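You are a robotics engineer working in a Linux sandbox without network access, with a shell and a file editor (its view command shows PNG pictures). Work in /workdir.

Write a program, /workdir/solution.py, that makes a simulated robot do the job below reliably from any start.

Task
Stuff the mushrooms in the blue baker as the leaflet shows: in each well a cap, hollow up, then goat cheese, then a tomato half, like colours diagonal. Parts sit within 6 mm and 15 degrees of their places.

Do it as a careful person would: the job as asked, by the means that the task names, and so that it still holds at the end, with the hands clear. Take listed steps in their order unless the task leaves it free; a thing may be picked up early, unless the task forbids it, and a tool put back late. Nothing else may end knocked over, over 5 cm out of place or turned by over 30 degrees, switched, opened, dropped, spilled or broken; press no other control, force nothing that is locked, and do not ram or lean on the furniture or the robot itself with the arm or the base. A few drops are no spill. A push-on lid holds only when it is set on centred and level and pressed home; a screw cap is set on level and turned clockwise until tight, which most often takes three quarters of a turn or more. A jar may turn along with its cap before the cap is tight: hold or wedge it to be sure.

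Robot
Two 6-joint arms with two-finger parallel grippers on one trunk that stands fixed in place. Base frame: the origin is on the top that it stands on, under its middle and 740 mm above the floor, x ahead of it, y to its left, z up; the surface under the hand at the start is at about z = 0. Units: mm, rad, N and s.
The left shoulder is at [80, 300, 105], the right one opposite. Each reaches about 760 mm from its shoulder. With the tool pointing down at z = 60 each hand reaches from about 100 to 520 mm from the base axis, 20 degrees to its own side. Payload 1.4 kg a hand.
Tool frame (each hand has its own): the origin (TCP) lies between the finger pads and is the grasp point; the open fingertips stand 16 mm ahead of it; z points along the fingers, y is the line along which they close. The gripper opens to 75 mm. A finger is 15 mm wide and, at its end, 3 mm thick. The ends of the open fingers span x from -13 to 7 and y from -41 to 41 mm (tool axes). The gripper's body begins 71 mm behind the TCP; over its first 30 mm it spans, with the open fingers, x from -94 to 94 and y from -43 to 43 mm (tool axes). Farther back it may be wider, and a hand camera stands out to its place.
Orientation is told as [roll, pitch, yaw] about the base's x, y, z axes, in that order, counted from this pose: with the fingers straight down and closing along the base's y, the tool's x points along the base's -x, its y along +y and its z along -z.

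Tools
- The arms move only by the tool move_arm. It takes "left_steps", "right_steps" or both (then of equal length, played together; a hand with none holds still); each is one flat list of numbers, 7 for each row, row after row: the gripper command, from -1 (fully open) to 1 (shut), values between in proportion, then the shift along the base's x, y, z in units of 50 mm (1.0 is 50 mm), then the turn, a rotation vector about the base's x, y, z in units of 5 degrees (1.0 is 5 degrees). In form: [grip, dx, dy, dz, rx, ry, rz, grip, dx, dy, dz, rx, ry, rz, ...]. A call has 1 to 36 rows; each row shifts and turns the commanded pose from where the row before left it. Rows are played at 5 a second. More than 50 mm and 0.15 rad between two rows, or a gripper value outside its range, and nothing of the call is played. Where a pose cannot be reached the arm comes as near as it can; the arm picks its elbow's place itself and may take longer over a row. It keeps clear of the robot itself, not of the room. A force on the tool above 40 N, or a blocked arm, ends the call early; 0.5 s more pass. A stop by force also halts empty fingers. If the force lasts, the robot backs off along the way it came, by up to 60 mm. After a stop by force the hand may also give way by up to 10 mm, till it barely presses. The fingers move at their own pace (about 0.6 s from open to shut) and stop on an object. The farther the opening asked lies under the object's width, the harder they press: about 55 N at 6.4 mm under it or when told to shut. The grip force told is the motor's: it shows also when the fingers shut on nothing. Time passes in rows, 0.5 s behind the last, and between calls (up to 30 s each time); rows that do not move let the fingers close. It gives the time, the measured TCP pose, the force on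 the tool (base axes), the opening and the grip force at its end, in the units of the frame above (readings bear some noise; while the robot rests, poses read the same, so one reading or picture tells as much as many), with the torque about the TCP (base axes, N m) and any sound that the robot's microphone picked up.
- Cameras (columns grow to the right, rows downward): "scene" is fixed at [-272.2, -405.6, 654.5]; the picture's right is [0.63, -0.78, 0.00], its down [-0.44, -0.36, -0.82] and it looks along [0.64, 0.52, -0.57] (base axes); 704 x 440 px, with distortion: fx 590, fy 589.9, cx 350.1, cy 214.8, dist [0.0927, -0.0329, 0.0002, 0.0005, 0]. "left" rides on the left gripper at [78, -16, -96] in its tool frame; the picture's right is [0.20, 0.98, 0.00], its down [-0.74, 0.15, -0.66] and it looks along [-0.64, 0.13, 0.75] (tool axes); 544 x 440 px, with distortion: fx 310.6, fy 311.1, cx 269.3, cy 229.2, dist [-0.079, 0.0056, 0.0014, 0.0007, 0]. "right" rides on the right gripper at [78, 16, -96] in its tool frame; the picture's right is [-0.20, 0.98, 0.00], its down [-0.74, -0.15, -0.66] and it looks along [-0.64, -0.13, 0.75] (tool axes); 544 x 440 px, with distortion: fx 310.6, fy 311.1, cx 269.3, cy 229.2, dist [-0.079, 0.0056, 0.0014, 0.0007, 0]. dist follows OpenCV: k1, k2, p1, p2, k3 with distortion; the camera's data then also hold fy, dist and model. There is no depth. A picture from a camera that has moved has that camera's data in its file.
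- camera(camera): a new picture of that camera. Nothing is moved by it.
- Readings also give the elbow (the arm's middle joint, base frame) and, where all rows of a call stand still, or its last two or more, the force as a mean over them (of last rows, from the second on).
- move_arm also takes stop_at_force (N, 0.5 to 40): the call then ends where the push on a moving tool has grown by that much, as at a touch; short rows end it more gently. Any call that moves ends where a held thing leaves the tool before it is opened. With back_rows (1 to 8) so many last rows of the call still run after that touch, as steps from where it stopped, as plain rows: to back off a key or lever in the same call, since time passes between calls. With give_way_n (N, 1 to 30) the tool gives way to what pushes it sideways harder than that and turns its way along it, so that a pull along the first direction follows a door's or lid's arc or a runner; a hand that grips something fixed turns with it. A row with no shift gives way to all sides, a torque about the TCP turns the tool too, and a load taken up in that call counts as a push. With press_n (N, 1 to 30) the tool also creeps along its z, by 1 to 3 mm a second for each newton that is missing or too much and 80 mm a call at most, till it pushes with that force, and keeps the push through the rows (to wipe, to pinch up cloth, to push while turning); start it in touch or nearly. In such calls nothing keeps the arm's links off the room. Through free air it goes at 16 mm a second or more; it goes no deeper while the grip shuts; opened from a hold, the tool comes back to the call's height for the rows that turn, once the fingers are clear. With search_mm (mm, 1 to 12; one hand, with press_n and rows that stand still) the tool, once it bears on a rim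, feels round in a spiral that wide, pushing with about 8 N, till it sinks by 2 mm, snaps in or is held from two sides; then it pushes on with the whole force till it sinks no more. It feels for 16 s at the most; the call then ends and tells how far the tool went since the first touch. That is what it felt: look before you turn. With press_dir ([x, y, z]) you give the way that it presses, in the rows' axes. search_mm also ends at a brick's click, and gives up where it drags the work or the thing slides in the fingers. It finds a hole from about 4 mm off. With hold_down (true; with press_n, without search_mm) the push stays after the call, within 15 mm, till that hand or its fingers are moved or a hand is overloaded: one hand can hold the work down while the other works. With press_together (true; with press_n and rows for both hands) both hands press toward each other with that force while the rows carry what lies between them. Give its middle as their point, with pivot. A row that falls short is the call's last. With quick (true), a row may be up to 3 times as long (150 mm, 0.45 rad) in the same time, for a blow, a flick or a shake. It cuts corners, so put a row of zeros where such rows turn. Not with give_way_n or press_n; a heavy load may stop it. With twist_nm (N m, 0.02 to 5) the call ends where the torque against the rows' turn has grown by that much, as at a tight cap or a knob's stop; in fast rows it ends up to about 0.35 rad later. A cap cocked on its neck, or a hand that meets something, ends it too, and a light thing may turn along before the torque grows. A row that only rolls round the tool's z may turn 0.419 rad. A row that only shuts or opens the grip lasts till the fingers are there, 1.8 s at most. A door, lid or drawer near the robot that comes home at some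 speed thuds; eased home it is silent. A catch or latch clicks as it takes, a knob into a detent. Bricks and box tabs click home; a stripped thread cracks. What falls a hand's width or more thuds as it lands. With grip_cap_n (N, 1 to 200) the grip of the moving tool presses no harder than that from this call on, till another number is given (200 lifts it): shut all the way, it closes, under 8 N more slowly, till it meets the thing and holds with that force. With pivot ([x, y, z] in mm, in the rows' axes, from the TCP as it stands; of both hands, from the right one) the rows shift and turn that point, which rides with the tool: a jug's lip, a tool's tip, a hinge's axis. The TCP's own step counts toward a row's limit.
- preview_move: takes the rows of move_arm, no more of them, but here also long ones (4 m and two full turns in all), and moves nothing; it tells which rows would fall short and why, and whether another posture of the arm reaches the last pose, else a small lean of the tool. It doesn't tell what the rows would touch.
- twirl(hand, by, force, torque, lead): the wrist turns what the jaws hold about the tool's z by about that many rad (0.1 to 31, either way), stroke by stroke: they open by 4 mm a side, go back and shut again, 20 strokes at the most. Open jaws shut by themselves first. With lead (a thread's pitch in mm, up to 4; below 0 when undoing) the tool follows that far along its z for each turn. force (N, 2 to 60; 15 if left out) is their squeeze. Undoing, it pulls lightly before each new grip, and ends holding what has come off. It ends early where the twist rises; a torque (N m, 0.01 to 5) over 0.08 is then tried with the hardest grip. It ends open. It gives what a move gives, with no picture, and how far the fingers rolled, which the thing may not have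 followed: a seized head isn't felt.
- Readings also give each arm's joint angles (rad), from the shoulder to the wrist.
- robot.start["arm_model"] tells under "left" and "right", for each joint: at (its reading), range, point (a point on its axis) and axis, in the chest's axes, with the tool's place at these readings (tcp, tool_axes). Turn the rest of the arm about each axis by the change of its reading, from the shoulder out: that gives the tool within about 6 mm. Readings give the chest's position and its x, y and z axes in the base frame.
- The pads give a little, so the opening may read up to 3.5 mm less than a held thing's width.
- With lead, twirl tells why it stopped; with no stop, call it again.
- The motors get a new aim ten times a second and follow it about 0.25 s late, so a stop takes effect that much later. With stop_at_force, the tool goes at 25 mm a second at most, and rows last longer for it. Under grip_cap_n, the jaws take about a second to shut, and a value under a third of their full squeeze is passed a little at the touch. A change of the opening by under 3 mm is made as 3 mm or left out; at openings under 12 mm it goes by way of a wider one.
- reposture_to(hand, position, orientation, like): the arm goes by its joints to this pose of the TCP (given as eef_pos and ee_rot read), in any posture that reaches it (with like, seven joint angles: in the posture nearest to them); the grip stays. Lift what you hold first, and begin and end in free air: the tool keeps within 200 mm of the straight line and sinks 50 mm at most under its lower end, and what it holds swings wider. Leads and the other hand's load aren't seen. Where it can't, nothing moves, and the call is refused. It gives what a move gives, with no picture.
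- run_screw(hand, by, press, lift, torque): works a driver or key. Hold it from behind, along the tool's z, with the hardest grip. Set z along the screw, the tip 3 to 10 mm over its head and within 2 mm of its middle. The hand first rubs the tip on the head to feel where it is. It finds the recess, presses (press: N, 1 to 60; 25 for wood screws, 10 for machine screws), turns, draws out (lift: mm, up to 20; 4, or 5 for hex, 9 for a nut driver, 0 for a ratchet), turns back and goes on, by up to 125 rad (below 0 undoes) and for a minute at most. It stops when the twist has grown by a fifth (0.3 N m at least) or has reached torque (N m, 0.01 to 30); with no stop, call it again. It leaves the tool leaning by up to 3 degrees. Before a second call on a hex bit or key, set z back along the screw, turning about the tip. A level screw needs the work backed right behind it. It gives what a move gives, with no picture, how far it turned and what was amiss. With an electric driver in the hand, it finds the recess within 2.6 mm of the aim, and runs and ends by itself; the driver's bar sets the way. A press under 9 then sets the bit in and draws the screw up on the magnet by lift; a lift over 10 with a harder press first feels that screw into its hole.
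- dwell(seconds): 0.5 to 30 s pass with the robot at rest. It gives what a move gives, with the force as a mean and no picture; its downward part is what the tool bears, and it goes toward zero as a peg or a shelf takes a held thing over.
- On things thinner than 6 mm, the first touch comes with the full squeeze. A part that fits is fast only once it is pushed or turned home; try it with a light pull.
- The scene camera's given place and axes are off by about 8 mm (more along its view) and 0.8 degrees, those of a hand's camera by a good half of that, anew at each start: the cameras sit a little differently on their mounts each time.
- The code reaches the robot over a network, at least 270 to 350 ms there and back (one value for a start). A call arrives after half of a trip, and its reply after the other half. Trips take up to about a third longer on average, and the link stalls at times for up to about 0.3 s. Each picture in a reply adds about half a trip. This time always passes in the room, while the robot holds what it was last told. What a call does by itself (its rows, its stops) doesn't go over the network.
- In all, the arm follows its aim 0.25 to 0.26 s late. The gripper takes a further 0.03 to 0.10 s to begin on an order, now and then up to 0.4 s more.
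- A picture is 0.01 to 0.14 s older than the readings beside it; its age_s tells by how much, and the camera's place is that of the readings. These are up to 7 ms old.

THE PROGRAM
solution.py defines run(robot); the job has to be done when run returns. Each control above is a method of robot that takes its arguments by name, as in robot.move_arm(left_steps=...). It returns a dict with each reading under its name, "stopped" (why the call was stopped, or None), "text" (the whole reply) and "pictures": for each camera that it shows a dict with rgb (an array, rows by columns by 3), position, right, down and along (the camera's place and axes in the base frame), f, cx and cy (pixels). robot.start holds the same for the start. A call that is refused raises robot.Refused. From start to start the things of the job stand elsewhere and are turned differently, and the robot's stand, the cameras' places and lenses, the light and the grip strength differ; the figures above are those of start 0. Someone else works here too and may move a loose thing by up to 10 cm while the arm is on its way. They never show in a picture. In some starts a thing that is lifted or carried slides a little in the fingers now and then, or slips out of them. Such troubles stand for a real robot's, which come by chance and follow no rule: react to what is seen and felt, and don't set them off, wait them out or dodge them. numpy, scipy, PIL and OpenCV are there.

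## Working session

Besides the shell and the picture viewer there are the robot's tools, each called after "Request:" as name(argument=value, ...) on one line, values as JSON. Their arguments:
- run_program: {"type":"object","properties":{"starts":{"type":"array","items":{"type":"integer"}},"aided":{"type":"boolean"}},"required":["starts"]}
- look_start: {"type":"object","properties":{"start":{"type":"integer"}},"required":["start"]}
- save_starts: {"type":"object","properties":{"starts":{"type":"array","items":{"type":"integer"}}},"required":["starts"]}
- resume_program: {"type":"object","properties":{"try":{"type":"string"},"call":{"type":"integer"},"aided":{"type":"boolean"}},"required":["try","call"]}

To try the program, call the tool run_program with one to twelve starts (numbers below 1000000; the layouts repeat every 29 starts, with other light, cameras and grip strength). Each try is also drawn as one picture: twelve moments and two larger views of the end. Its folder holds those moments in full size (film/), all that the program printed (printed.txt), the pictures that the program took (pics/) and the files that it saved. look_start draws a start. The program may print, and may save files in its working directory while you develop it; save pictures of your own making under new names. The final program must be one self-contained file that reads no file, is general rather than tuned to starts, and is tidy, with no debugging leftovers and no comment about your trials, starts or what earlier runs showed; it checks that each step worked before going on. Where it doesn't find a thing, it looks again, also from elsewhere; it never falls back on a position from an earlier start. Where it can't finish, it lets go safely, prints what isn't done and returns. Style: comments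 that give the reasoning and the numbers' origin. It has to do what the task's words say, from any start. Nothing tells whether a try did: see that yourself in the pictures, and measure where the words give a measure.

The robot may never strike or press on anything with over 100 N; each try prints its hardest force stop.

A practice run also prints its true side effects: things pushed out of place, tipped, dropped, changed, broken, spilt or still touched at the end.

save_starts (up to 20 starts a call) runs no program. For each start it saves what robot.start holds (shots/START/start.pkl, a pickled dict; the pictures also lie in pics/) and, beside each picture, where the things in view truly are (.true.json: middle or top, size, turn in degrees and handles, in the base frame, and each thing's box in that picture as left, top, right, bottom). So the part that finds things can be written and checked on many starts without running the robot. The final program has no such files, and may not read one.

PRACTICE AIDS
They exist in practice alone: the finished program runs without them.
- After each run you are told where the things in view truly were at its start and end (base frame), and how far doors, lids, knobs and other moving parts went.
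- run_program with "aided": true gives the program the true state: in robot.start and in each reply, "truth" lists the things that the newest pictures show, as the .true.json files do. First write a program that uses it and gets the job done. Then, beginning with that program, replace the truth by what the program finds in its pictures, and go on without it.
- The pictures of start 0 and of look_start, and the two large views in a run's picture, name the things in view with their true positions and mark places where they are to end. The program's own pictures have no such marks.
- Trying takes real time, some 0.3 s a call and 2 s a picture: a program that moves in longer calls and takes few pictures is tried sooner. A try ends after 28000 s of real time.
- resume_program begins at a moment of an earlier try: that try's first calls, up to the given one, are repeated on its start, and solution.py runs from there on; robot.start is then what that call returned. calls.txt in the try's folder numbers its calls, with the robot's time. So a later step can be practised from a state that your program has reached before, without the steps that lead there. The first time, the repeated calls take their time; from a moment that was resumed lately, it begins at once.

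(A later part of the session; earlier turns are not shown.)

View /workdir/work/s.png

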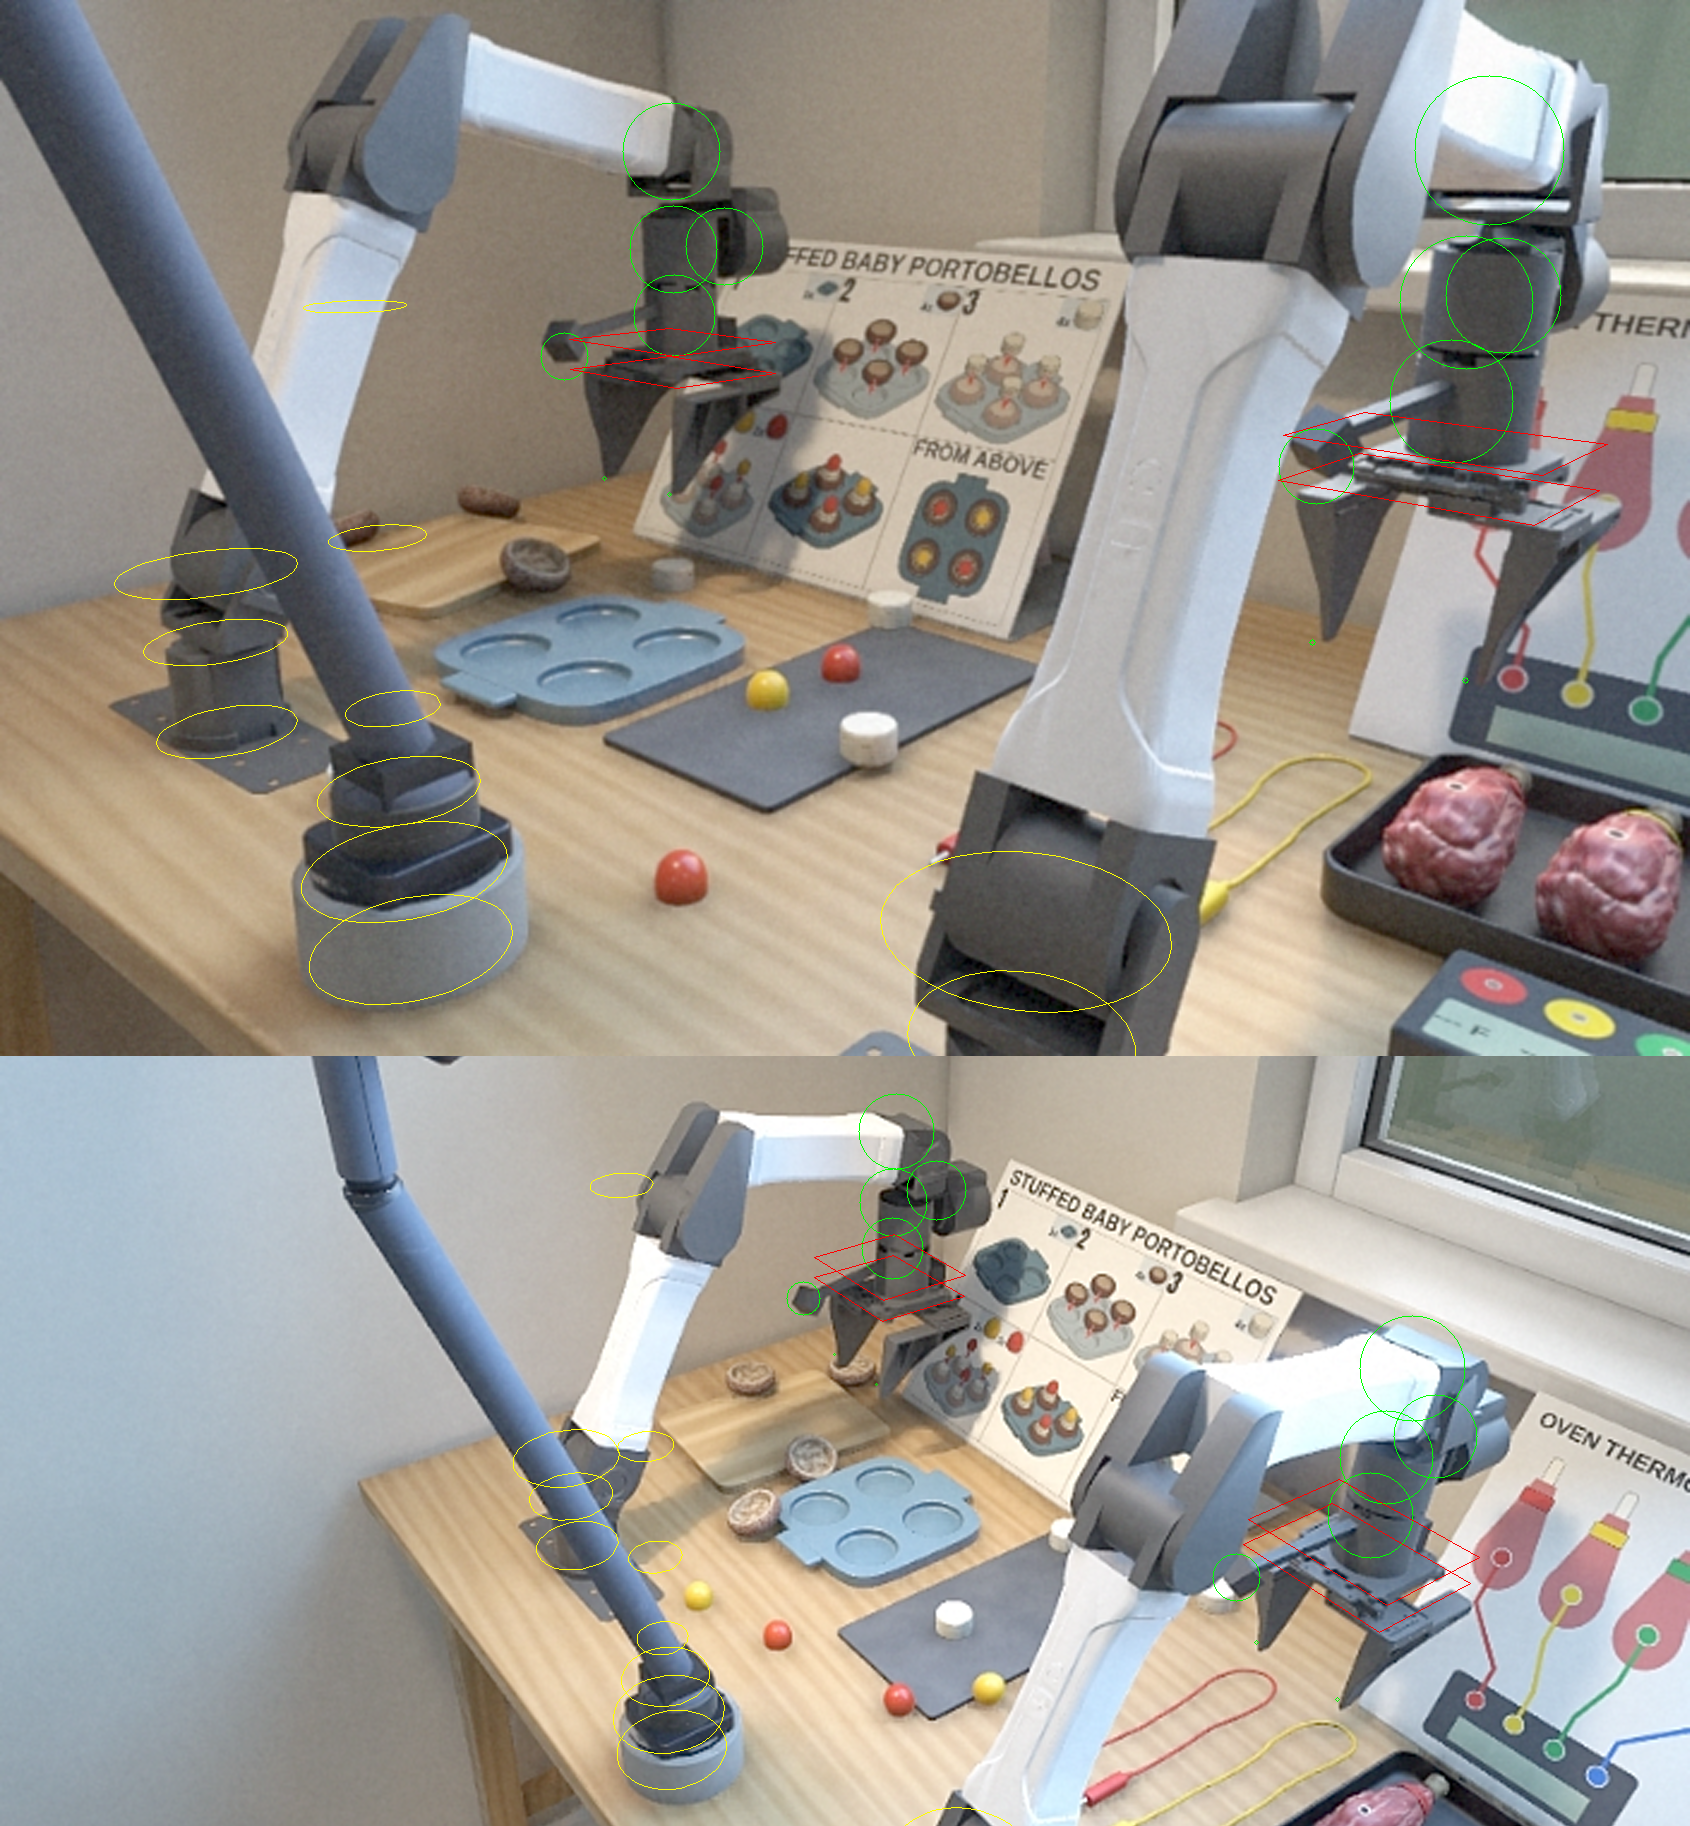

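```bash
cd /workdir && ls -la . work runs && cat work/base.py
```

```text
.:
total 40
drwxr-xr-x  7 agent agent 4096 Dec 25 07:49 .
drwxr-xr-x 22 root  root  4096 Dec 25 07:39 ..
drwxr-xr-x  2 agent agent 4096 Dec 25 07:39 pics
drwxr-xr-x  8 agent agent 4096 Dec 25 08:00 runs
drwxr-xr-x 31 agent agent 4096 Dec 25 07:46 shots
-rw-r--r--  1 agent agent 5551 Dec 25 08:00 solution.py
drwxr-xr-x  3 agent agent 4096 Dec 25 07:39 start0
drwxr-xr-x  2 agent agent 4096 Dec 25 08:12 work

runs:
total 32
drwxr-xr-x 8 agent agent 4096 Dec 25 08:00 .
drwxr-xr-x 7 agent agent 4096 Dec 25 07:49 ..
drwxr-xr-x 3 agent agent 4096 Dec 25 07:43 002_start1
drwxr-xr-x 4 agent agent 4096 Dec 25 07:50 004_start0
drwxr-xr-x 4 agent agent 4096 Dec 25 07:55 005_start0
drwxr-xr-x 4 agent agent 4096 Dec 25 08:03 006_start1
drwxr-xr-x 4 agent agent 4096 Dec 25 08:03 006_start19
drwxr-xr-x 4 agent agent 4096 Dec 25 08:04 006_start2

work:
total 22572
drwxr-xr-x 2 agent agent    4096 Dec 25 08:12 .
drwxr-xr-x 7 agent agent    4096 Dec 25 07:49 ..
-rw-r--r-- 1 agent agent    3557 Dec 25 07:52 base.py
-rw-r--r-- 1 agent agent    4954 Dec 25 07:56 bfit.py
-rw-r--r-- 1 agent agent 3399502 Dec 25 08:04 cal.pkl
-rw-r--r-- 1 agent agent    1376 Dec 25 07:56 cam.py
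-rw-r--r-- 1 agent agent    1248 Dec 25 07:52 e1.py
-rw-r--r-- 1 agent agent    1994 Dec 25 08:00 e2.py
-rw-r--r-- 1 agent agent     911 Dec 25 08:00 fake.py
-rw-r--r-- 1 agent agent    1064 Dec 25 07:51 kin.py
-rw-r--r-- 1 agent agent 1745133 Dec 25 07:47 leaf.png
-rw-r--r-- 1 agent agent 2959874 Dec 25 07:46 m0.png
-rw-r--r-- 1 agent agent 2880457 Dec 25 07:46 m1.png
-rw-r--r-- 1 agent agent 2808307 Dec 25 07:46 m2.png
-rw-r--r-- 1 agent agent 2968883 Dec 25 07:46 m3.png
-rw-r--r-- 1 agent agent 2430455 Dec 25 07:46 m4.png
-rw-r--r-- 1 agent agent     660 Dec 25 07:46 mont.py
-rw-r--r-- 1 agent agent 3796116 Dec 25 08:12 s.png
-rw-r--r-- 1 agent agent     852 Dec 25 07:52 sheet.py
-rw-r--r-- 1 agent agent     474 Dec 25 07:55 t1.py
-rw-r--r-- 1 agent agent     462 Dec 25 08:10 t10.py
-rw-r--r-- 1 agent agent    2615 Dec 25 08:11 t11.py
-rw-r--r-- 1 agent agent     928 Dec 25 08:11 t12.py
-rw-r--r-- 1 agent agent    1345 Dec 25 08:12 t13.py
-rw-r--r-- 1 agent agent     550 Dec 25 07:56 t2.py
-rw-r--r-- 1 agent agent    1453 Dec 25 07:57 t3.py
-rw-r--r-- 1 agent agent     689 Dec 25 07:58 t4.py
-rw-r--r-- 1 agent agent    1519 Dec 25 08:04 t5.py
-rw-r--r-- 1 agent agent    2600 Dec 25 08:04 t6.py
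-rw-r--r-- 1 agent agent     652 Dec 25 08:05 t7.py
-rw-r--r-- 1 agent agent    4266 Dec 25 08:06 t8.py
-rw-r--r-- 1 agent agent    2433 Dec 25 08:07 t9.py
-rw-r--r-- 1 agent agent     925 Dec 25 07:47 tab.py
import numpy as np, pickle, cv2
from scipy.spatial.transform import Rotation as Rot
R0=np.diag([-1.,1,-1])
def rx(a): return Rot.from_rotvec([a,0,0]).as_matrix()
def ry(a): return Rot.from_rotvec([0,a,0]).as_matrix()
def rz(a): return Rot.from_rotvec([0,0,a]).as_matrix()
BASE={'left':np.array([60.,300,0]),'right':np.array([60.,-300,0])}
L1,L2,DL,L3=264.,252.24,0.2402,74.
TOOL=np.array([44,0,166.3])
def ik(side,p,R):
    W=p-R@TOOL-BASE[side]
    a=np.arctan2(W[1],W[0]);M=rz(-a)@R@R0
    s=-np.arcsin(M[1,2]);phi=np.arctan2(M[0,2],M[2,2]);rho=np.arctan2(M[1,0],M[1,1])
    dr=np.hypot(W[0],W[1])+L3*np.sin(phi)-20;dz=W[2]+L3*np.cos(phi)-105
    c=(dr*dr+dz*dz-L1*L1-L2*L2)/(2*L1*L2)
    if abs(c)>1: return None
    e=np.arccos(c);q1=np.arctan2(dr,dz)-np.arctan2(L2*np.sin(e),L1+L2*c);q3=e+DL
    return np.array([a,q1,q3,phi+np.pi-q1-q3,s,rho])
def fk(side,q):
    a,q1,q3,q4,s,rho=q;phi=q1+q3+q4-np.pi
    r=20+L1*np.sin(q1)+L2*np.sin(q1+q3-DL)-L3*np.sin(phi)
    z=105+L1*np.cos(q1)+L2*np.cos(q1+q3-DL)-L3*np.cos(phi)
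    R=rz(a)@ry(phi)@rx(s)@rz(rho)@R0
    return BASE[side]+[r*np.cos(a),r*np.sin(a),z]+R@TOOL,R
def joints(side,r):
    j=r[side+'_joint angles'];g=1 if side=='left' else -1
    return np.array([-g*j[0],j[1],j[3],j[4],g*(j[5]-np.pi/2),g*j[6]])
LO=np.array([-2.5,-1.536,0.035,-1.536,-1.536,-2.059]);HI=np.array([2.5,2.059,3.054,1.536,1.536,2.059])
def pose(side,r):
    return np.array(r[side+'_eef_pos']),Rot.from_euler('xyz',r[side+'_ee_rot']).as_matrix()@R0
class Arm:
    def __init__(s,robot,side,log):
        s.robot,s.side,s.log=robot,side,log;s.r=robot.start;s.grip=-1
    @property
    def pose(s): return pose(s.side,s.r)
    def rows(s,poses,**kw):
        p,R=s.pose;rows=[]
        for p1,R1 in poses:
            rows.append([s.grip,*((p1-p)/50),*(Rot.from_matrix(R1@R.T).as_rotvec()/np.radians(5))]);p,R=p1,R1
        for i in range(0,len(rows),36):
            s.r=s.robot.move_arm(**{s.side+'_steps':[float(v) for row in rows[i:i+36] for v in row]},**kw)
        return s.r
    def go(s,p,R,joint=True,**kw):
        p0,Ra=s.pose;p=np.array(p,float)
        q0,q1=ik(s.side,p0,Ra),ik(s.side,p,R)
        if q1 is None or (q1<LO).any() or (q1>HI).any(): print('unreachable',p,q1);return None
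        for n in range(1,100):
            t=np.arange(1,n+1)/n
            if joint: ps=[fk(s.side,q0+(q1-q0)*u) for u in t]
            else:
                w=Rot.from_matrix(R@Ra.T).as_rotvec();ps=[(p0+(p-p0)*u,Rot.from_rotvec(w*u).as_matrix()@Ra) for u in t]
            pp=[(p0,Ra)]+ps
            if all(np.linalg.norm(b[0]-a[0])<35 and Rot.from_matrix(b[1]@a[1].T).magnitude()<0.13 for a,b in zip(pp,ps)): break
        s.rows(ps,**kw)
        p2,R2=s.pose
        print(s.side,'go',p.round(0),'err',(p2-p).round(1),np.degrees(Rot.from_matrix(R2@R.T).as_rotvec()).round(1),'F',s.r[s.side+'_ft_force'],s.r['stopped'],s.r['text'][s.r['text'].find('short')-40:][:160] if 'short' in s.r['text'] else '')
        return s.r
    def setgrip(s,g,**kw):
        s.grip=g;s.r=s.robot.move_arm(**{s.side+'_steps':[g,0,0,0,0,0,0]},**kw);return s.r
    def look(s,tag='',cam=None):
        r=s.robot.camera(camera=cam or s.side)
        s.log.append(dict(tag=tag,side=s.side,cam=cam or s.side,pic=r['pictures'][cam or s.side],truth=r.get('truth'),read={k:v for k,v in s.r.items() if k not in('pictures','truth','text')}))
        return s.log[-1]['pic']
def polar(side,az,r,z,phi=0,s=0,rho=0):
    a=np.radians(az);return BASE[side]+[r*np.cos(a),r*np.sin(a),z],rz(a)@ry(np.radians(phi))@rx(np.radians(s))@rz(np.radians(rho))@R0
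```

```bash
cd /workdir && cat work/cam.py work/bfit.py work/t6.py work/t8.py work/fake.py work/sheet.py work/tab.py
```

```text
import numpy as np, cv2
class Cam:
    def __init__(s,pic,R=None,t=None):
        s.rgb=pic['rgb'];s.K=np.array([[pic['f'],0,pic['cx']],[0,pic['fy'],pic['cy']],[0,0,1.]]);s.d=np.array(pic['dist'],float)
        M=np.array([pic['right'],pic['down'],pic['along']]).T;u,_,v=np.linalg.svd(M)
        s.R=u@v if R is None else R;s.t=np.array(pic['position'],float) if t is None else t
    def pc(s,X):
        x,y=X[...,0]/X[...,2],X[...,1]/X[...,2];r2=x*x+y*y;k1,k2,p1,p2,k3=s.d
        g=1+r2*(k1+r2*(k2+r2*k3))
        return np.stack([s.K[0,0]*(x*g+2*p1*x*y+p2*(r2+2*x*x))+s.K[0,2],s.K[1,1]*(y*g+p1*(r2+2*y*y)+2*p2*x*y)+s.K[1,2]],-1)
    def proj(s,P): return s.pc((np.asarray(P,float)-s.t)@s.R)
    def rayc(s,uv):
        uv=np.asarray(uv,float)
        x=cv2.undistortPointsIter(uv.reshape(-1,1,2),s.K,s.d,None,None,(3,20,1e-6)).reshape(uv.shape)
        return np.concatenate([x,np.ones(x.shape[:-1]+(1,))],-1)
    def ray(s,uv): return s.rayc(uv)@s.R.T
    def onz(s,uv,z):
        d=s.ray(uv);return s.t+d*((z-s.t[2])/d[...,2])[...,None]
    def top(s,x0,x1,y0,y1,z,res=1):
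        X,Y=np.meshgrid(np.arange(x1,x0,-res),np.arange(y1,y0,-res),indexing='ij')
        C=(np.stack([X,Y,X*0+z],-1)-s.t)@s.R
        uv=s.pc(C).astype(np.float32);uv[(C[...,2]<1)|(np.hypot(C[...,0],C[...,1])>1.4*C[...,2])]=-5
        return cv2.remap(s.rgb,uv[...,0],uv[...,1],cv2.INTER_CUBIC)
import pickle,cv2,numpy as np,sys
sys.path.insert(0,'/workdir/work')
from sheet import sheet
from cam import Cam
from base import rz,pose,joints,fk
from scipy.spatial.transform import Rotation as Rot
from scipy.optimize import least_squares
from scipy.ndimage import map_coordinates
def model(g):
    # points, outward normals, kind
    sp,Rr,Rf,zf,n,hw,zo=g
    P=[];N=[];K=[]
    a=np.arange(48)*2*np.pi/48;u=np.c_[np.cos(a),np.sin(a),0*a]
    for sx in(-1,1):
        for sy in(-1,1):
            c=np.array([sx*sp,sy*sp,0])
            P+=[c+u*Rr+[0,0,15],c+u*Rf+[0,0,zf]];N+=[u,u];K+=[np.zeros(48),np.ones(48)]
    a=np.arange(160)*2*np.pi/160;u=np.c_[np.cos(a),np.sin(a),0*a]
    r=hw/(abs(u[:,0])**n+abs(u[:,1])**n)**(1/n);p=u*r[:,None]
    nn=np.sign(p)*abs(p/hw)**(n-1);nn/=np.linalg.norm(nn,axis=1)[:,None]
    P+=[p+[0,0,zo],p];N+=[nn,nn];K+=[np.full(160,2),np.full(160,3)]
    return np.vstack(P),np.vstack(N),np.concatenate(K)
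def fingers(rgb):
    m=np.zeros(rgb.shape[:2],np.uint8)
    cv2.fillPoly(m,[np.array([[190,168],[178,168],[130,232],[20,320],[60,440],[544,440],[460,320],[362,197],[348,197],[328,260],[326,365],[160,385],[192,230]])],1)
    return m>0
def measure(c,Rb,tb,g,rng,fm):
    P,N,K=model(g);Pw=P@Rb.T+tb;Nw=N@Rb.T
    uv=c.proj(Pw);Tw=np.cross([0,0,1],Nw);tt=c.proj(Pw+Tw*.5)-uv;tt/=np.linalg.norm(tt,axis=1)[:,None]
    nn=np.c_[tt[:,1],-tt[:,0]];nn*=np.sign(((c.proj(Pw+Nw*.5)-uv)*nn).sum(1))[:,None]
    v=c.t-Pw;v/=np.linalg.norm(v,axis=1)[:,None];f=(v*Nw).sum(1)
    ok=np.where(K==0,f<0.15,np.where(K==1,f<-0.15,np.where(K==2,f<-0.05,f>0.15)))
    ok&=~((K>=2)&(abs(P[:,1])<34)&(abs(P[:,0])>60))
    s=np.arange(-rng,rng+.1,.5);Q=uv[:,None]+nn[:,None]*s[None,:,None]
    ok&=((Q>2)&(Q<[541,437])).all((1,2))
    ok&=~(map_coordinates(fm.astype(float),[Q[...,1],Q[...,0]],order=0)>0).any(1)
    L=np.log(cv2.GaussianBlur(c.rgb.astype(np.float32),(0,0),0.8)+8)
    lum=map_coordinates(L.mean(2),[Q[...,1],Q[...,0]],order=1)
    b=cv2.GaussianBlur(c.rgb.astype(np.float32),(0,0),0.8);bl=map_coordinates(b[...,2]-b[...,0],[Q[...,1],Q[...,0]],order=1)/60
    sig=np.where((K==0)[:,None],lum,np.where((K==1)[:,None],-lum,-bl))
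    d=np.gradient(sig,axis=1);d=cv2.GaussianBlur(d,(5,1),1);j=d[:,1:-1].argmax(1)+1;i=np.arange(len(j))
    y0,y1,y2=d[i,j-1],d[i,j],d[i,j+1];off=s[j]+.25*np.clip((y0-y2)/(y0-2*y1+y2-1e-9),-2,2)
    ok&=y1>0.012
    return ok,uv+nn*off[:,None],nn,K
def withpose(pic,x):
    c=Cam(pic);c.R=Rot.from_rotvec(x[:3]).as_matrix()@c.R;c.t=c.t+x[3:];return c
def fitone(pic,Rb,tb,g,x=None,fm=None):
    fm=fingers(pic['rgb']) if fm is None else fm
    if x is None:
        # coarse: shift search on blue mask
        c=Cam(pic);im=c.top(tb[0]-140,tb[0]+140,tb[1]-140,tb[1]+140,13,2).astype(float)
        c.rgb=np.dstack([(~fm).astype(np.uint8)*255]*3);vis=c.top(tb[0]-140,tb[0]+140,tb[1]-140,tb[1]+140,13,2)[...,0]>200
        bl=np.where((im[...,2]-im[...,0])/(im.sum(2)+30)>0.045,1.,-1)*vis
        X,Y=np.meshgrid(np.arange(100,-100,-2),np.arange(100,-100,-2),indexing='ij');q=np.stack([X,Y,X*0],-1)@Rb
        tm=(abs(q[...,0]/88)**5+abs(q[...,1]/88)**5<1)
        r=cv2.matchTemplate(bl.astype(np.float32),tm.astype(np.float32),cv2.TM_CCORR);i,j=np.unravel_index(r.argmax(),r.shape)
        x=np.array([0,0,0,2*(i-20),2*(j-20),0.])
    for rng in (12,8,5,3,3):
        ok,q,nn,K=measure(withpose(pic,x),Rb,tb,g,rng,fm);Pw=model(g)[0][ok]@Rb.T+tb
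        f=lambda x:np.r_[((withpose(pic,x).proj(Pw)-q[ok])*nn[ok]).sum(1),x[:3]/0.1,x[3:]/20]
        r=least_squares(f,x,loss='cauchy',f_scale=max(0.7,rng/5),x_scale=[.01]*3+[2]*3);x=r.x
    return x,(ok,q,nn,K),r.fun[:-6]
if __name__=='__main__':
    log=pickle.load(open('runs/005_start0/log.pkl','rb'))
    Rb=rz(np.radians(3));tb=np.array([356,181,0.])
    g=np.array([42,31.5,27.5,7,5,88,14.]);idx=(0,3,8,9,10,11,12,13,14);X={i:None for i in idx}
    for it in range(3):
        M={}
        for i in idx: X[i],M[i],res=fitone(log[i]['pic'],Rb,tb,g,X[i])
        def f(v):
            g=v[:7].copy();P=model(g)[0]@Rb.T+tb;out=[[(g[5]-88)*1000]]
            for k,i in enumerate(idx):
                ok,q,nn,K=M[i];out.append(((withpose(log[i]['pic'],v[7+6*k:13+6*k]).proj(P[ok])-q[ok])*nn[ok]).sum(1))
            return np.concatenate(out)
        r=least_squares(f,np.r_[g,np.concatenate([X[i] for i in idx])],loss='cauchy',f_scale=0.7,x_scale='jac',max_nfev=15);g=r.x[:7];print(g.round(2),np.median(abs(r.fun)))
        for k,i in enumerate(idx):X[i]=r.x[7+6*k:13+6*k]
    ims=[]
    for i in idx:
        c=withpose(log[i]['pic'],X[i]);print(i,np.degrees(X[i][:3]).round(2),X[i][3:].round(1),joints('left',log[i]['read']).round(2),M[i][0].sum())
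        im=cv2.resize(c.rgb[:,:,::-1],None,fx=1.6,fy=1.6,interpolation=cv2.INTER_CUBIC)
        for p in c.proj(model(g)[0][M[i][0]]@Rb.T+tb): cv2.circle(im,tuple(((p+.5)*1.6).astype(int)),1,(0,0,255),-1)
        ims.append(im[:560])
    sheet([ims[k] for k in (2,4,5,8)],'work/s.png',2,1)
from bfit import *
from base import *
out,MT,g=pickle.load(open('work/cal.pkl','rb'))
def frames(side,q,dq):
    return fk(side,q+dq)
def torque(q):
    # rough gravity torques (Nm) at shoulder, elbow, pitch, swing, roll
    def U(q):
        a,q1,q3,q4,s,rho=q;phi=q1+q3+q4-np.pi;p,R=fk('left',q)
        ze=L1*np.cos(q1);zw=ze+L2*np.cos(q1+q3-DL)
        return 9.81e-3*(1.2*ze*.5+1.0*(ze+zw)/2+0.5*(zw-37*np.cos(phi))+0.9*(p+R@[-35,0,-100])[2])
    return np.array([-(U(q+np.eye(6)[i]*1e-4)-U(q))/1e-4 for i in range(6)])
names={'off':6,'mr':3,'mt':3,'shift':3,'sag':6,'back':6,'baker':3,'tilt':2,'link':4}
sd={'off':.05,'mr':.008,'mt':4,'shift':20,'sag':.02,'back':.01,'baker':np.array([.4,.4,.005]),'tilt':.02,'link':3}
for use in (['off','mr','mt','shift','baker'],['off','mr','mt','shift','baker','sag'],['off','mr','mt','shift','baker','sag','back']):
  print('=====',use)
  for st,(D0,Rb,tb) in out.items():
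    for side in ('left','right'):
        D=[d for d in D0 if d['side']==side];Rm,tm=MT[side];P=model(g)[0]
        for k,d in enumerate(D):
            d['tq']=torque(d['q']);d['dir']=np.sign(d['q']-D[k-1]['q'])*(k>0 and d['tag']=='cal')
        def un(x):
            v={n:np.zeros(k) for n,k in names.items()};i=0
            for n in use: v[n]=x[i:i+names[n]]*sd[n];i+=names[n]
            return v
        def pred(v,d):
            p,R=fk(side,d['q']+v['off']+v['sag']*d['tq']+v['back']*d['dir']);return R@Rot.from_rotvec(v['mr']).as_matrix()@Rm,p+R@(tm+v['mt'])+v['shift'],p+v['shift']
        def f(x):
            v=un(x);o=[];Pw=P@(rz(v['baker'][2])@Rb).T+tb+[*v['baker'][:2],0]
            for d in D:
                ok,uv,nn,K=d['M'];R,t,_=pred(v,d);o.append(((Cam(d['pic'],R,t).proj(Pw[ok])-uv[ok])*nn[ok]).sum(1)[::2]*0.4)
            return np.r_[np.concatenate(o),x]
        r=least_squares(f,np.zeros(sum(names[n] for n in use)),loss='soft_l1',f_scale=1,max_nfev=20);v=un(r.x)
        E=[]
        for d in D:
            R,t,p=pred(v,d);X=(tb-d['t'])@d['R'];E.append(np.r_[np.degrees(Rot.from_matrix(d['R']@R.T).as_rotvec()),R@X+t-tb,p-fk(side,d['q'])[0]])
        E=np.array(E)
        print(st,side,'px',(np.median(abs(r.fun))/.4).round(2),'off',np.degrees(v['off']).round(1),'mr',np.degrees(v['mr']).round(1),'mt',v['mt'].round(1),'sh',v['shift'].round(1),'sag',np.degrees(v['sag']).round(2) if 'sag' in use else '','back',np.degrees(v['back']).round(2) if 'back' in use else '')
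        print('      sd rot',E[:,:3].std(0).round(2),'pos',E[:,3:6].std(0).round(1),'tcp mean',E[:,6:].mean(0).round(1),'rep sd',E[-6:,3:6].std(0).round(2) if side=='left' else '')
from bfit import *
out,MT,g=pickle.load(open('work/cal.pkl','rb'))
S=[] # (side, key, gap, list of rgb, pic)
for st in (1,2,19):
    log=pickle.load(open(f'runs/006_start{st}/log.pkl','rb'))
    for side in('left','right'):
        for lo,hi in((70,80),(30,45),(-1,5)):
            L=[e for e in log if e['side']==side and lo<e['read'][side+'_finger_gap']<hi]
            S.append((side,(st,side),L[0]['read'][side+'_finger_gap'],np.mean([np.log(e['pic']['rgb']+8.) for e in L],0),L[0]['pic']))
for i in range(29):
    if i in(1,2,19): continue
    s=pickle.load(open(f'shots/{i}/start.pkl','rb'))
    for side in('left','right'): S.append((side,(i,side),75.,np.log(s['pictures'][side]['rgb']+8.),s['pictures'][side]))
keys=sorted({s[1] for s in S})
def cam(pic,side,m): 
    Rm,tm=MT[side];return Cam(pic,Rot.from_rotvec(m[:3]).as_matrix()@Rm,tm+m[3:])
c=cam(S[0][4],'left',np.array([-.007,-.005,0,3.9,-3.7,-3]))
def tri(a,b): return least_squares(lambda p:np.r_[c.proj([p[0],-37.5-p[1],p[2]])-a,c.proj([p[0],37.5+p[1],p[2]])-b],[0,0,0.])
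for a,b in(((188.3,173.7),(357.7,202)),((157,210.7),(389,245.7)),((50.7,298.7),(458,328)),((191,189.7),(347.3,218.7))):
    r=tri(a,b);print(r.x.round(1),r.fun.round(1))
V=[tri(*ab).x for ab in(((186,174),(360,203)),((157,210.7),(389,245.7)),((50.7,298.7),(458,328)),((191,189.7),(347.3,218.7)))]
ti=V[0].copy();ti[1]=0
d=c.ray([336.3,361.3]);e=c.t+d*(38.5-c.t[1])/d[1];print(e);e[1]-=37.5
V=np.array([e,V[3],ti,V[0],V[1],V[2]]);V[1,1]=0
def pts(V,gap):
    P=[];T=[];Sg=[];K=[]
    for sg in(-1,1):
        W=(V+[0,gap/2,0])*[1,sg,1]
        for k,n in enumerate((16,3,2,8,14)):
            u=(np.arange(n)+.5)/n
            if k==0: u=0.25+.73*u
            if k==4: u=0.08+.72*u
            P.append(W[k]+u[:,None]*(W[k+1]-W[k]));T.append(np.tile((W[k+1]-W[k])/np.linalg.norm(W[k+1]-W[k]),(n,1)));Sg+=[sg]*n;K+=[k]*n
    return np.vstack(P),np.vstack(T),np.array(Sg),np.array(K)
def meas(s,V,m,rng):
    c=cam(s[4],s[0],m);P,T,Sg,K=pts(V,s[2]);uv=c.proj(P);t=c.proj(P+.1*T)-uv;t/=np.linalg.norm(t,axis=1)[:,None];n=np.c_[t[:,1],-t[:,0]]*Sg[:,None]
    o=np.arange(-rng-1,rng+1.1,.5);Q=uv[:,None]+n[:,None]*o[None,:,None]
    L=cv2.GaussianBlur(s[3].mean(2),(0,0),.7);v=map_coordinates(np.exp(L),[Q[...,1],Q[...,0]],order=1,mode='nearest');d=np.gradient(v,axis=1)
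    j=d[:,1:-1].argmax(1)+1;i=np.arange(len(j));y0,y1,y2=d[i,j-1],d[i,j],d[i,j+1];off=o[j]+.25*np.clip((y0-y2)/(y0-2*y1+y2-1e-9),-2,2)
    ok=(y1>1.5)&((K>1)|(s[2]>70))&((K!=2)|(s[2]>10))
    return ok,uv+n*off[:,None],n
sd=np.array([.008]*3+[4.5]*3);M={k:np.zeros(6) for k in keys}
def coarse(s):
    best=None;L=cv2.GaussianBlur(s[3].mean(2),(0,0),1.5);gx,gy=cv2.Sobel(L,-1,1,0)/8,cv2.Sobel(L,-1,0,1)/8
    c=cam(s[4],s[0],np.zeros(6));P,T,Sg,K=pts(V,s[2]);uv=c.proj(P);t=c.proj(P+.1*T)-uv;t/=np.linalg.norm(t,axis=1)[:,None];n=np.c_[t[:,1],-t[:,0]]*Sg[:,None]
    G=np.stack(np.meshgrid(*[np.arange(-13,13.1,1)]*3),-1).reshape(-1,3);Q=c.proj(P[None]-G[:,None]).round().astype(int).clip(0,[543,439])
    sc=np.clip(gx[Q[...,1],Q[...,0]]*n[:,0]+gy[Q[...,1],Q[...,0]]*n[:,1],-.02,.06).sum(1);return np.r_[0,0,0,G[sc.argmax()]]
for s in S:
    if s[2]>70: M[s[1]]=coarse(s)
from scipy.sparse import lil_matrix
for rng in (5,3,2,2):
    Z=[meas(s,V,M[s[1]],rng) for s in S]
    def f(x):
        V=x[:18].reshape(6,3);m=x[18:].reshape(-1,6);o=[]
        for s,(ok,q,n) in zip(S,Z): o.append(((cam(s[4],s[0],m[keys.index(s[1])]).proj(pts(V,s[2])[0][ok])-q[ok])*n[ok]).sum(1))
        return np.r_[np.concatenate(o),(m/sd).ravel()*.4,((V-V0)/10).ravel(),(V[2]-V[3])[[0,2]]*3,V[[1,2],1]*3,(V[1]-V[2])[2]*.3]
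    V0=V.copy();x=np.r_[V.ravel(),np.concatenate([M[k] for k in keys])];nr=len(f(x));J=lil_matrix((nr,len(x)));J[:,:18]=1;i=0
    for s,z in zip(S,Z): k=18+6*keys.index(s[1]);J[i:i+z[0].sum(),k:k+6]=1;i+=z[0].sum()
    for k in range(6*len(keys)): J[i+k,18+k]=1
    r=least_squares(f,x,jac_sparsity=J,loss='soft_l1',f_scale=.5,x_scale='jac',max_nfev=25);V=r.x[:18].reshape(6,3);M={k:r.x[18+6*i:24+6*i] for i,k in enumerate(keys)}
    print(np.median(abs(r.fun)))
print(V.round(1));m=np.array(list(M.values()));print(np.median(m,0).round(3),m.std(0).round(3))
for k in keys:
    if k[0] in(0,1,2,19): print(k,np.degrees(M[k][:3]).round(1),M[k][3:].round(1))
import sys,pickle,json,time;sys.path.insert(0,'/workdir')
import solution as S,numpy as np
from scipy.spatial.transform import Rotation as Rot
class F:
    def __init__(s,i):
        s.start=pickle.load(open(f'/workdir/shots/{i}/start.pkl','rb'));s.start['truth']=json.load(open(f'/workdir/shots/{i}/pics/000_scene.true.json'))['things'];s.r=dict(s.start)
    def move_arm(s,**k):
        r=dict(s.r)
        for side in('left','right'):
            if side+'_steps' in k:
                p=np.array(r[side+'_eef_pos']);R=Rot.from_euler('xyz',r[side+'_ee_rot'])
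                for row in np.reshape(k[side+'_steps'],(-1,7)): p=p+row[1:4]*50;R=Rot.from_rotvec(row[4:]*np.radians(5))*R
                r[side+'_eef_pos']=p;r[side+'_ee_rot']=R.as_euler('xyz')
        s.r=r;return r
    def camera(s,camera): return s.start
import os;os.chdir('/tmp');t=time.time();S.run(F(int(sys.argv[1])));print(time.time()-t)
import pickle,sys,cv2,numpy as np
def sheet(ims,out,cols=3,scale=1):
    h=max(i.shape[0] for i in ims);w=max(i.shape[1] for i in ims)
    ims=[cv2.copyMakeBorder(i,0,h-i.shape[0],0,w-i.shape[1],0) for i in ims]
    while len(ims)%cols: ims.append(np.zeros_like(ims[0]))
    im=np.vstack([np.hstack(ims[i:i+cols]) for i in range(0,len(ims),cols)])
    cv2.imwrite(out,cv2.resize(im,None,fx=scale,fy=scale,interpolation=cv2.INTER_AREA if scale<1 else cv2.INTER_CUBIC))
if __name__=='__main__':
    log=pickle.load(open(sys.argv[1]+'/log.pkl','rb'))
    idx=eval(sys.argv[2]);ims=[]
    for i in idx:
        im=log[i]['pic']['rgb'][:,:,::-1].copy();cv2.putText(im,f"{i} {log[i]['tag']}",(5,20),0,0.6,(0,255,0),2);ims.append(im)
    sheet(ims,'/workdir/work/s.png',int(sys.argv[3]) if len(sys.argv)>3 else 3,float(sys.argv[4]) if len(sys.argv)>4 else 1)
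import json, numpy as np, pickle
import collections
allt=collections.defaultdict(list)
for i in range(29):
    th={}
    for c in ['scene','left','right']:
        for t in json.load(open(f'shots/{i}/pics/000_{c}.true.json'))['things']:
            th[(t['name'],tuple(t['centre']))]=t
    print('---',i)
    for k in sorted(th):
        t=th[k]
        allt[t['name']].append(t)
        if any(w in t['name'] for w in ['baker','cap','cheese','tomato','board','slate','leaflet']):
            print('  ',t['name'][:12],[int(v) for v in t['centre']],'yaw',t.get('yaw') if ('baker' in t['name'] or 'board' in t['name']) else '','tilt',t.get('tilt') or '', t['size'] if 'board' in t['name'] or 'leaf' in t['name'] else '',end=';')
    print()
for n,l in allt.items():
    c=np.array([t['centre'] for t in l])
    print(n,len(l),c.min(0),c.max(0),set(tuple(t.get('size',())) for t in l), sorted(t.get('tilt',0) for t in l)[-8:])
```

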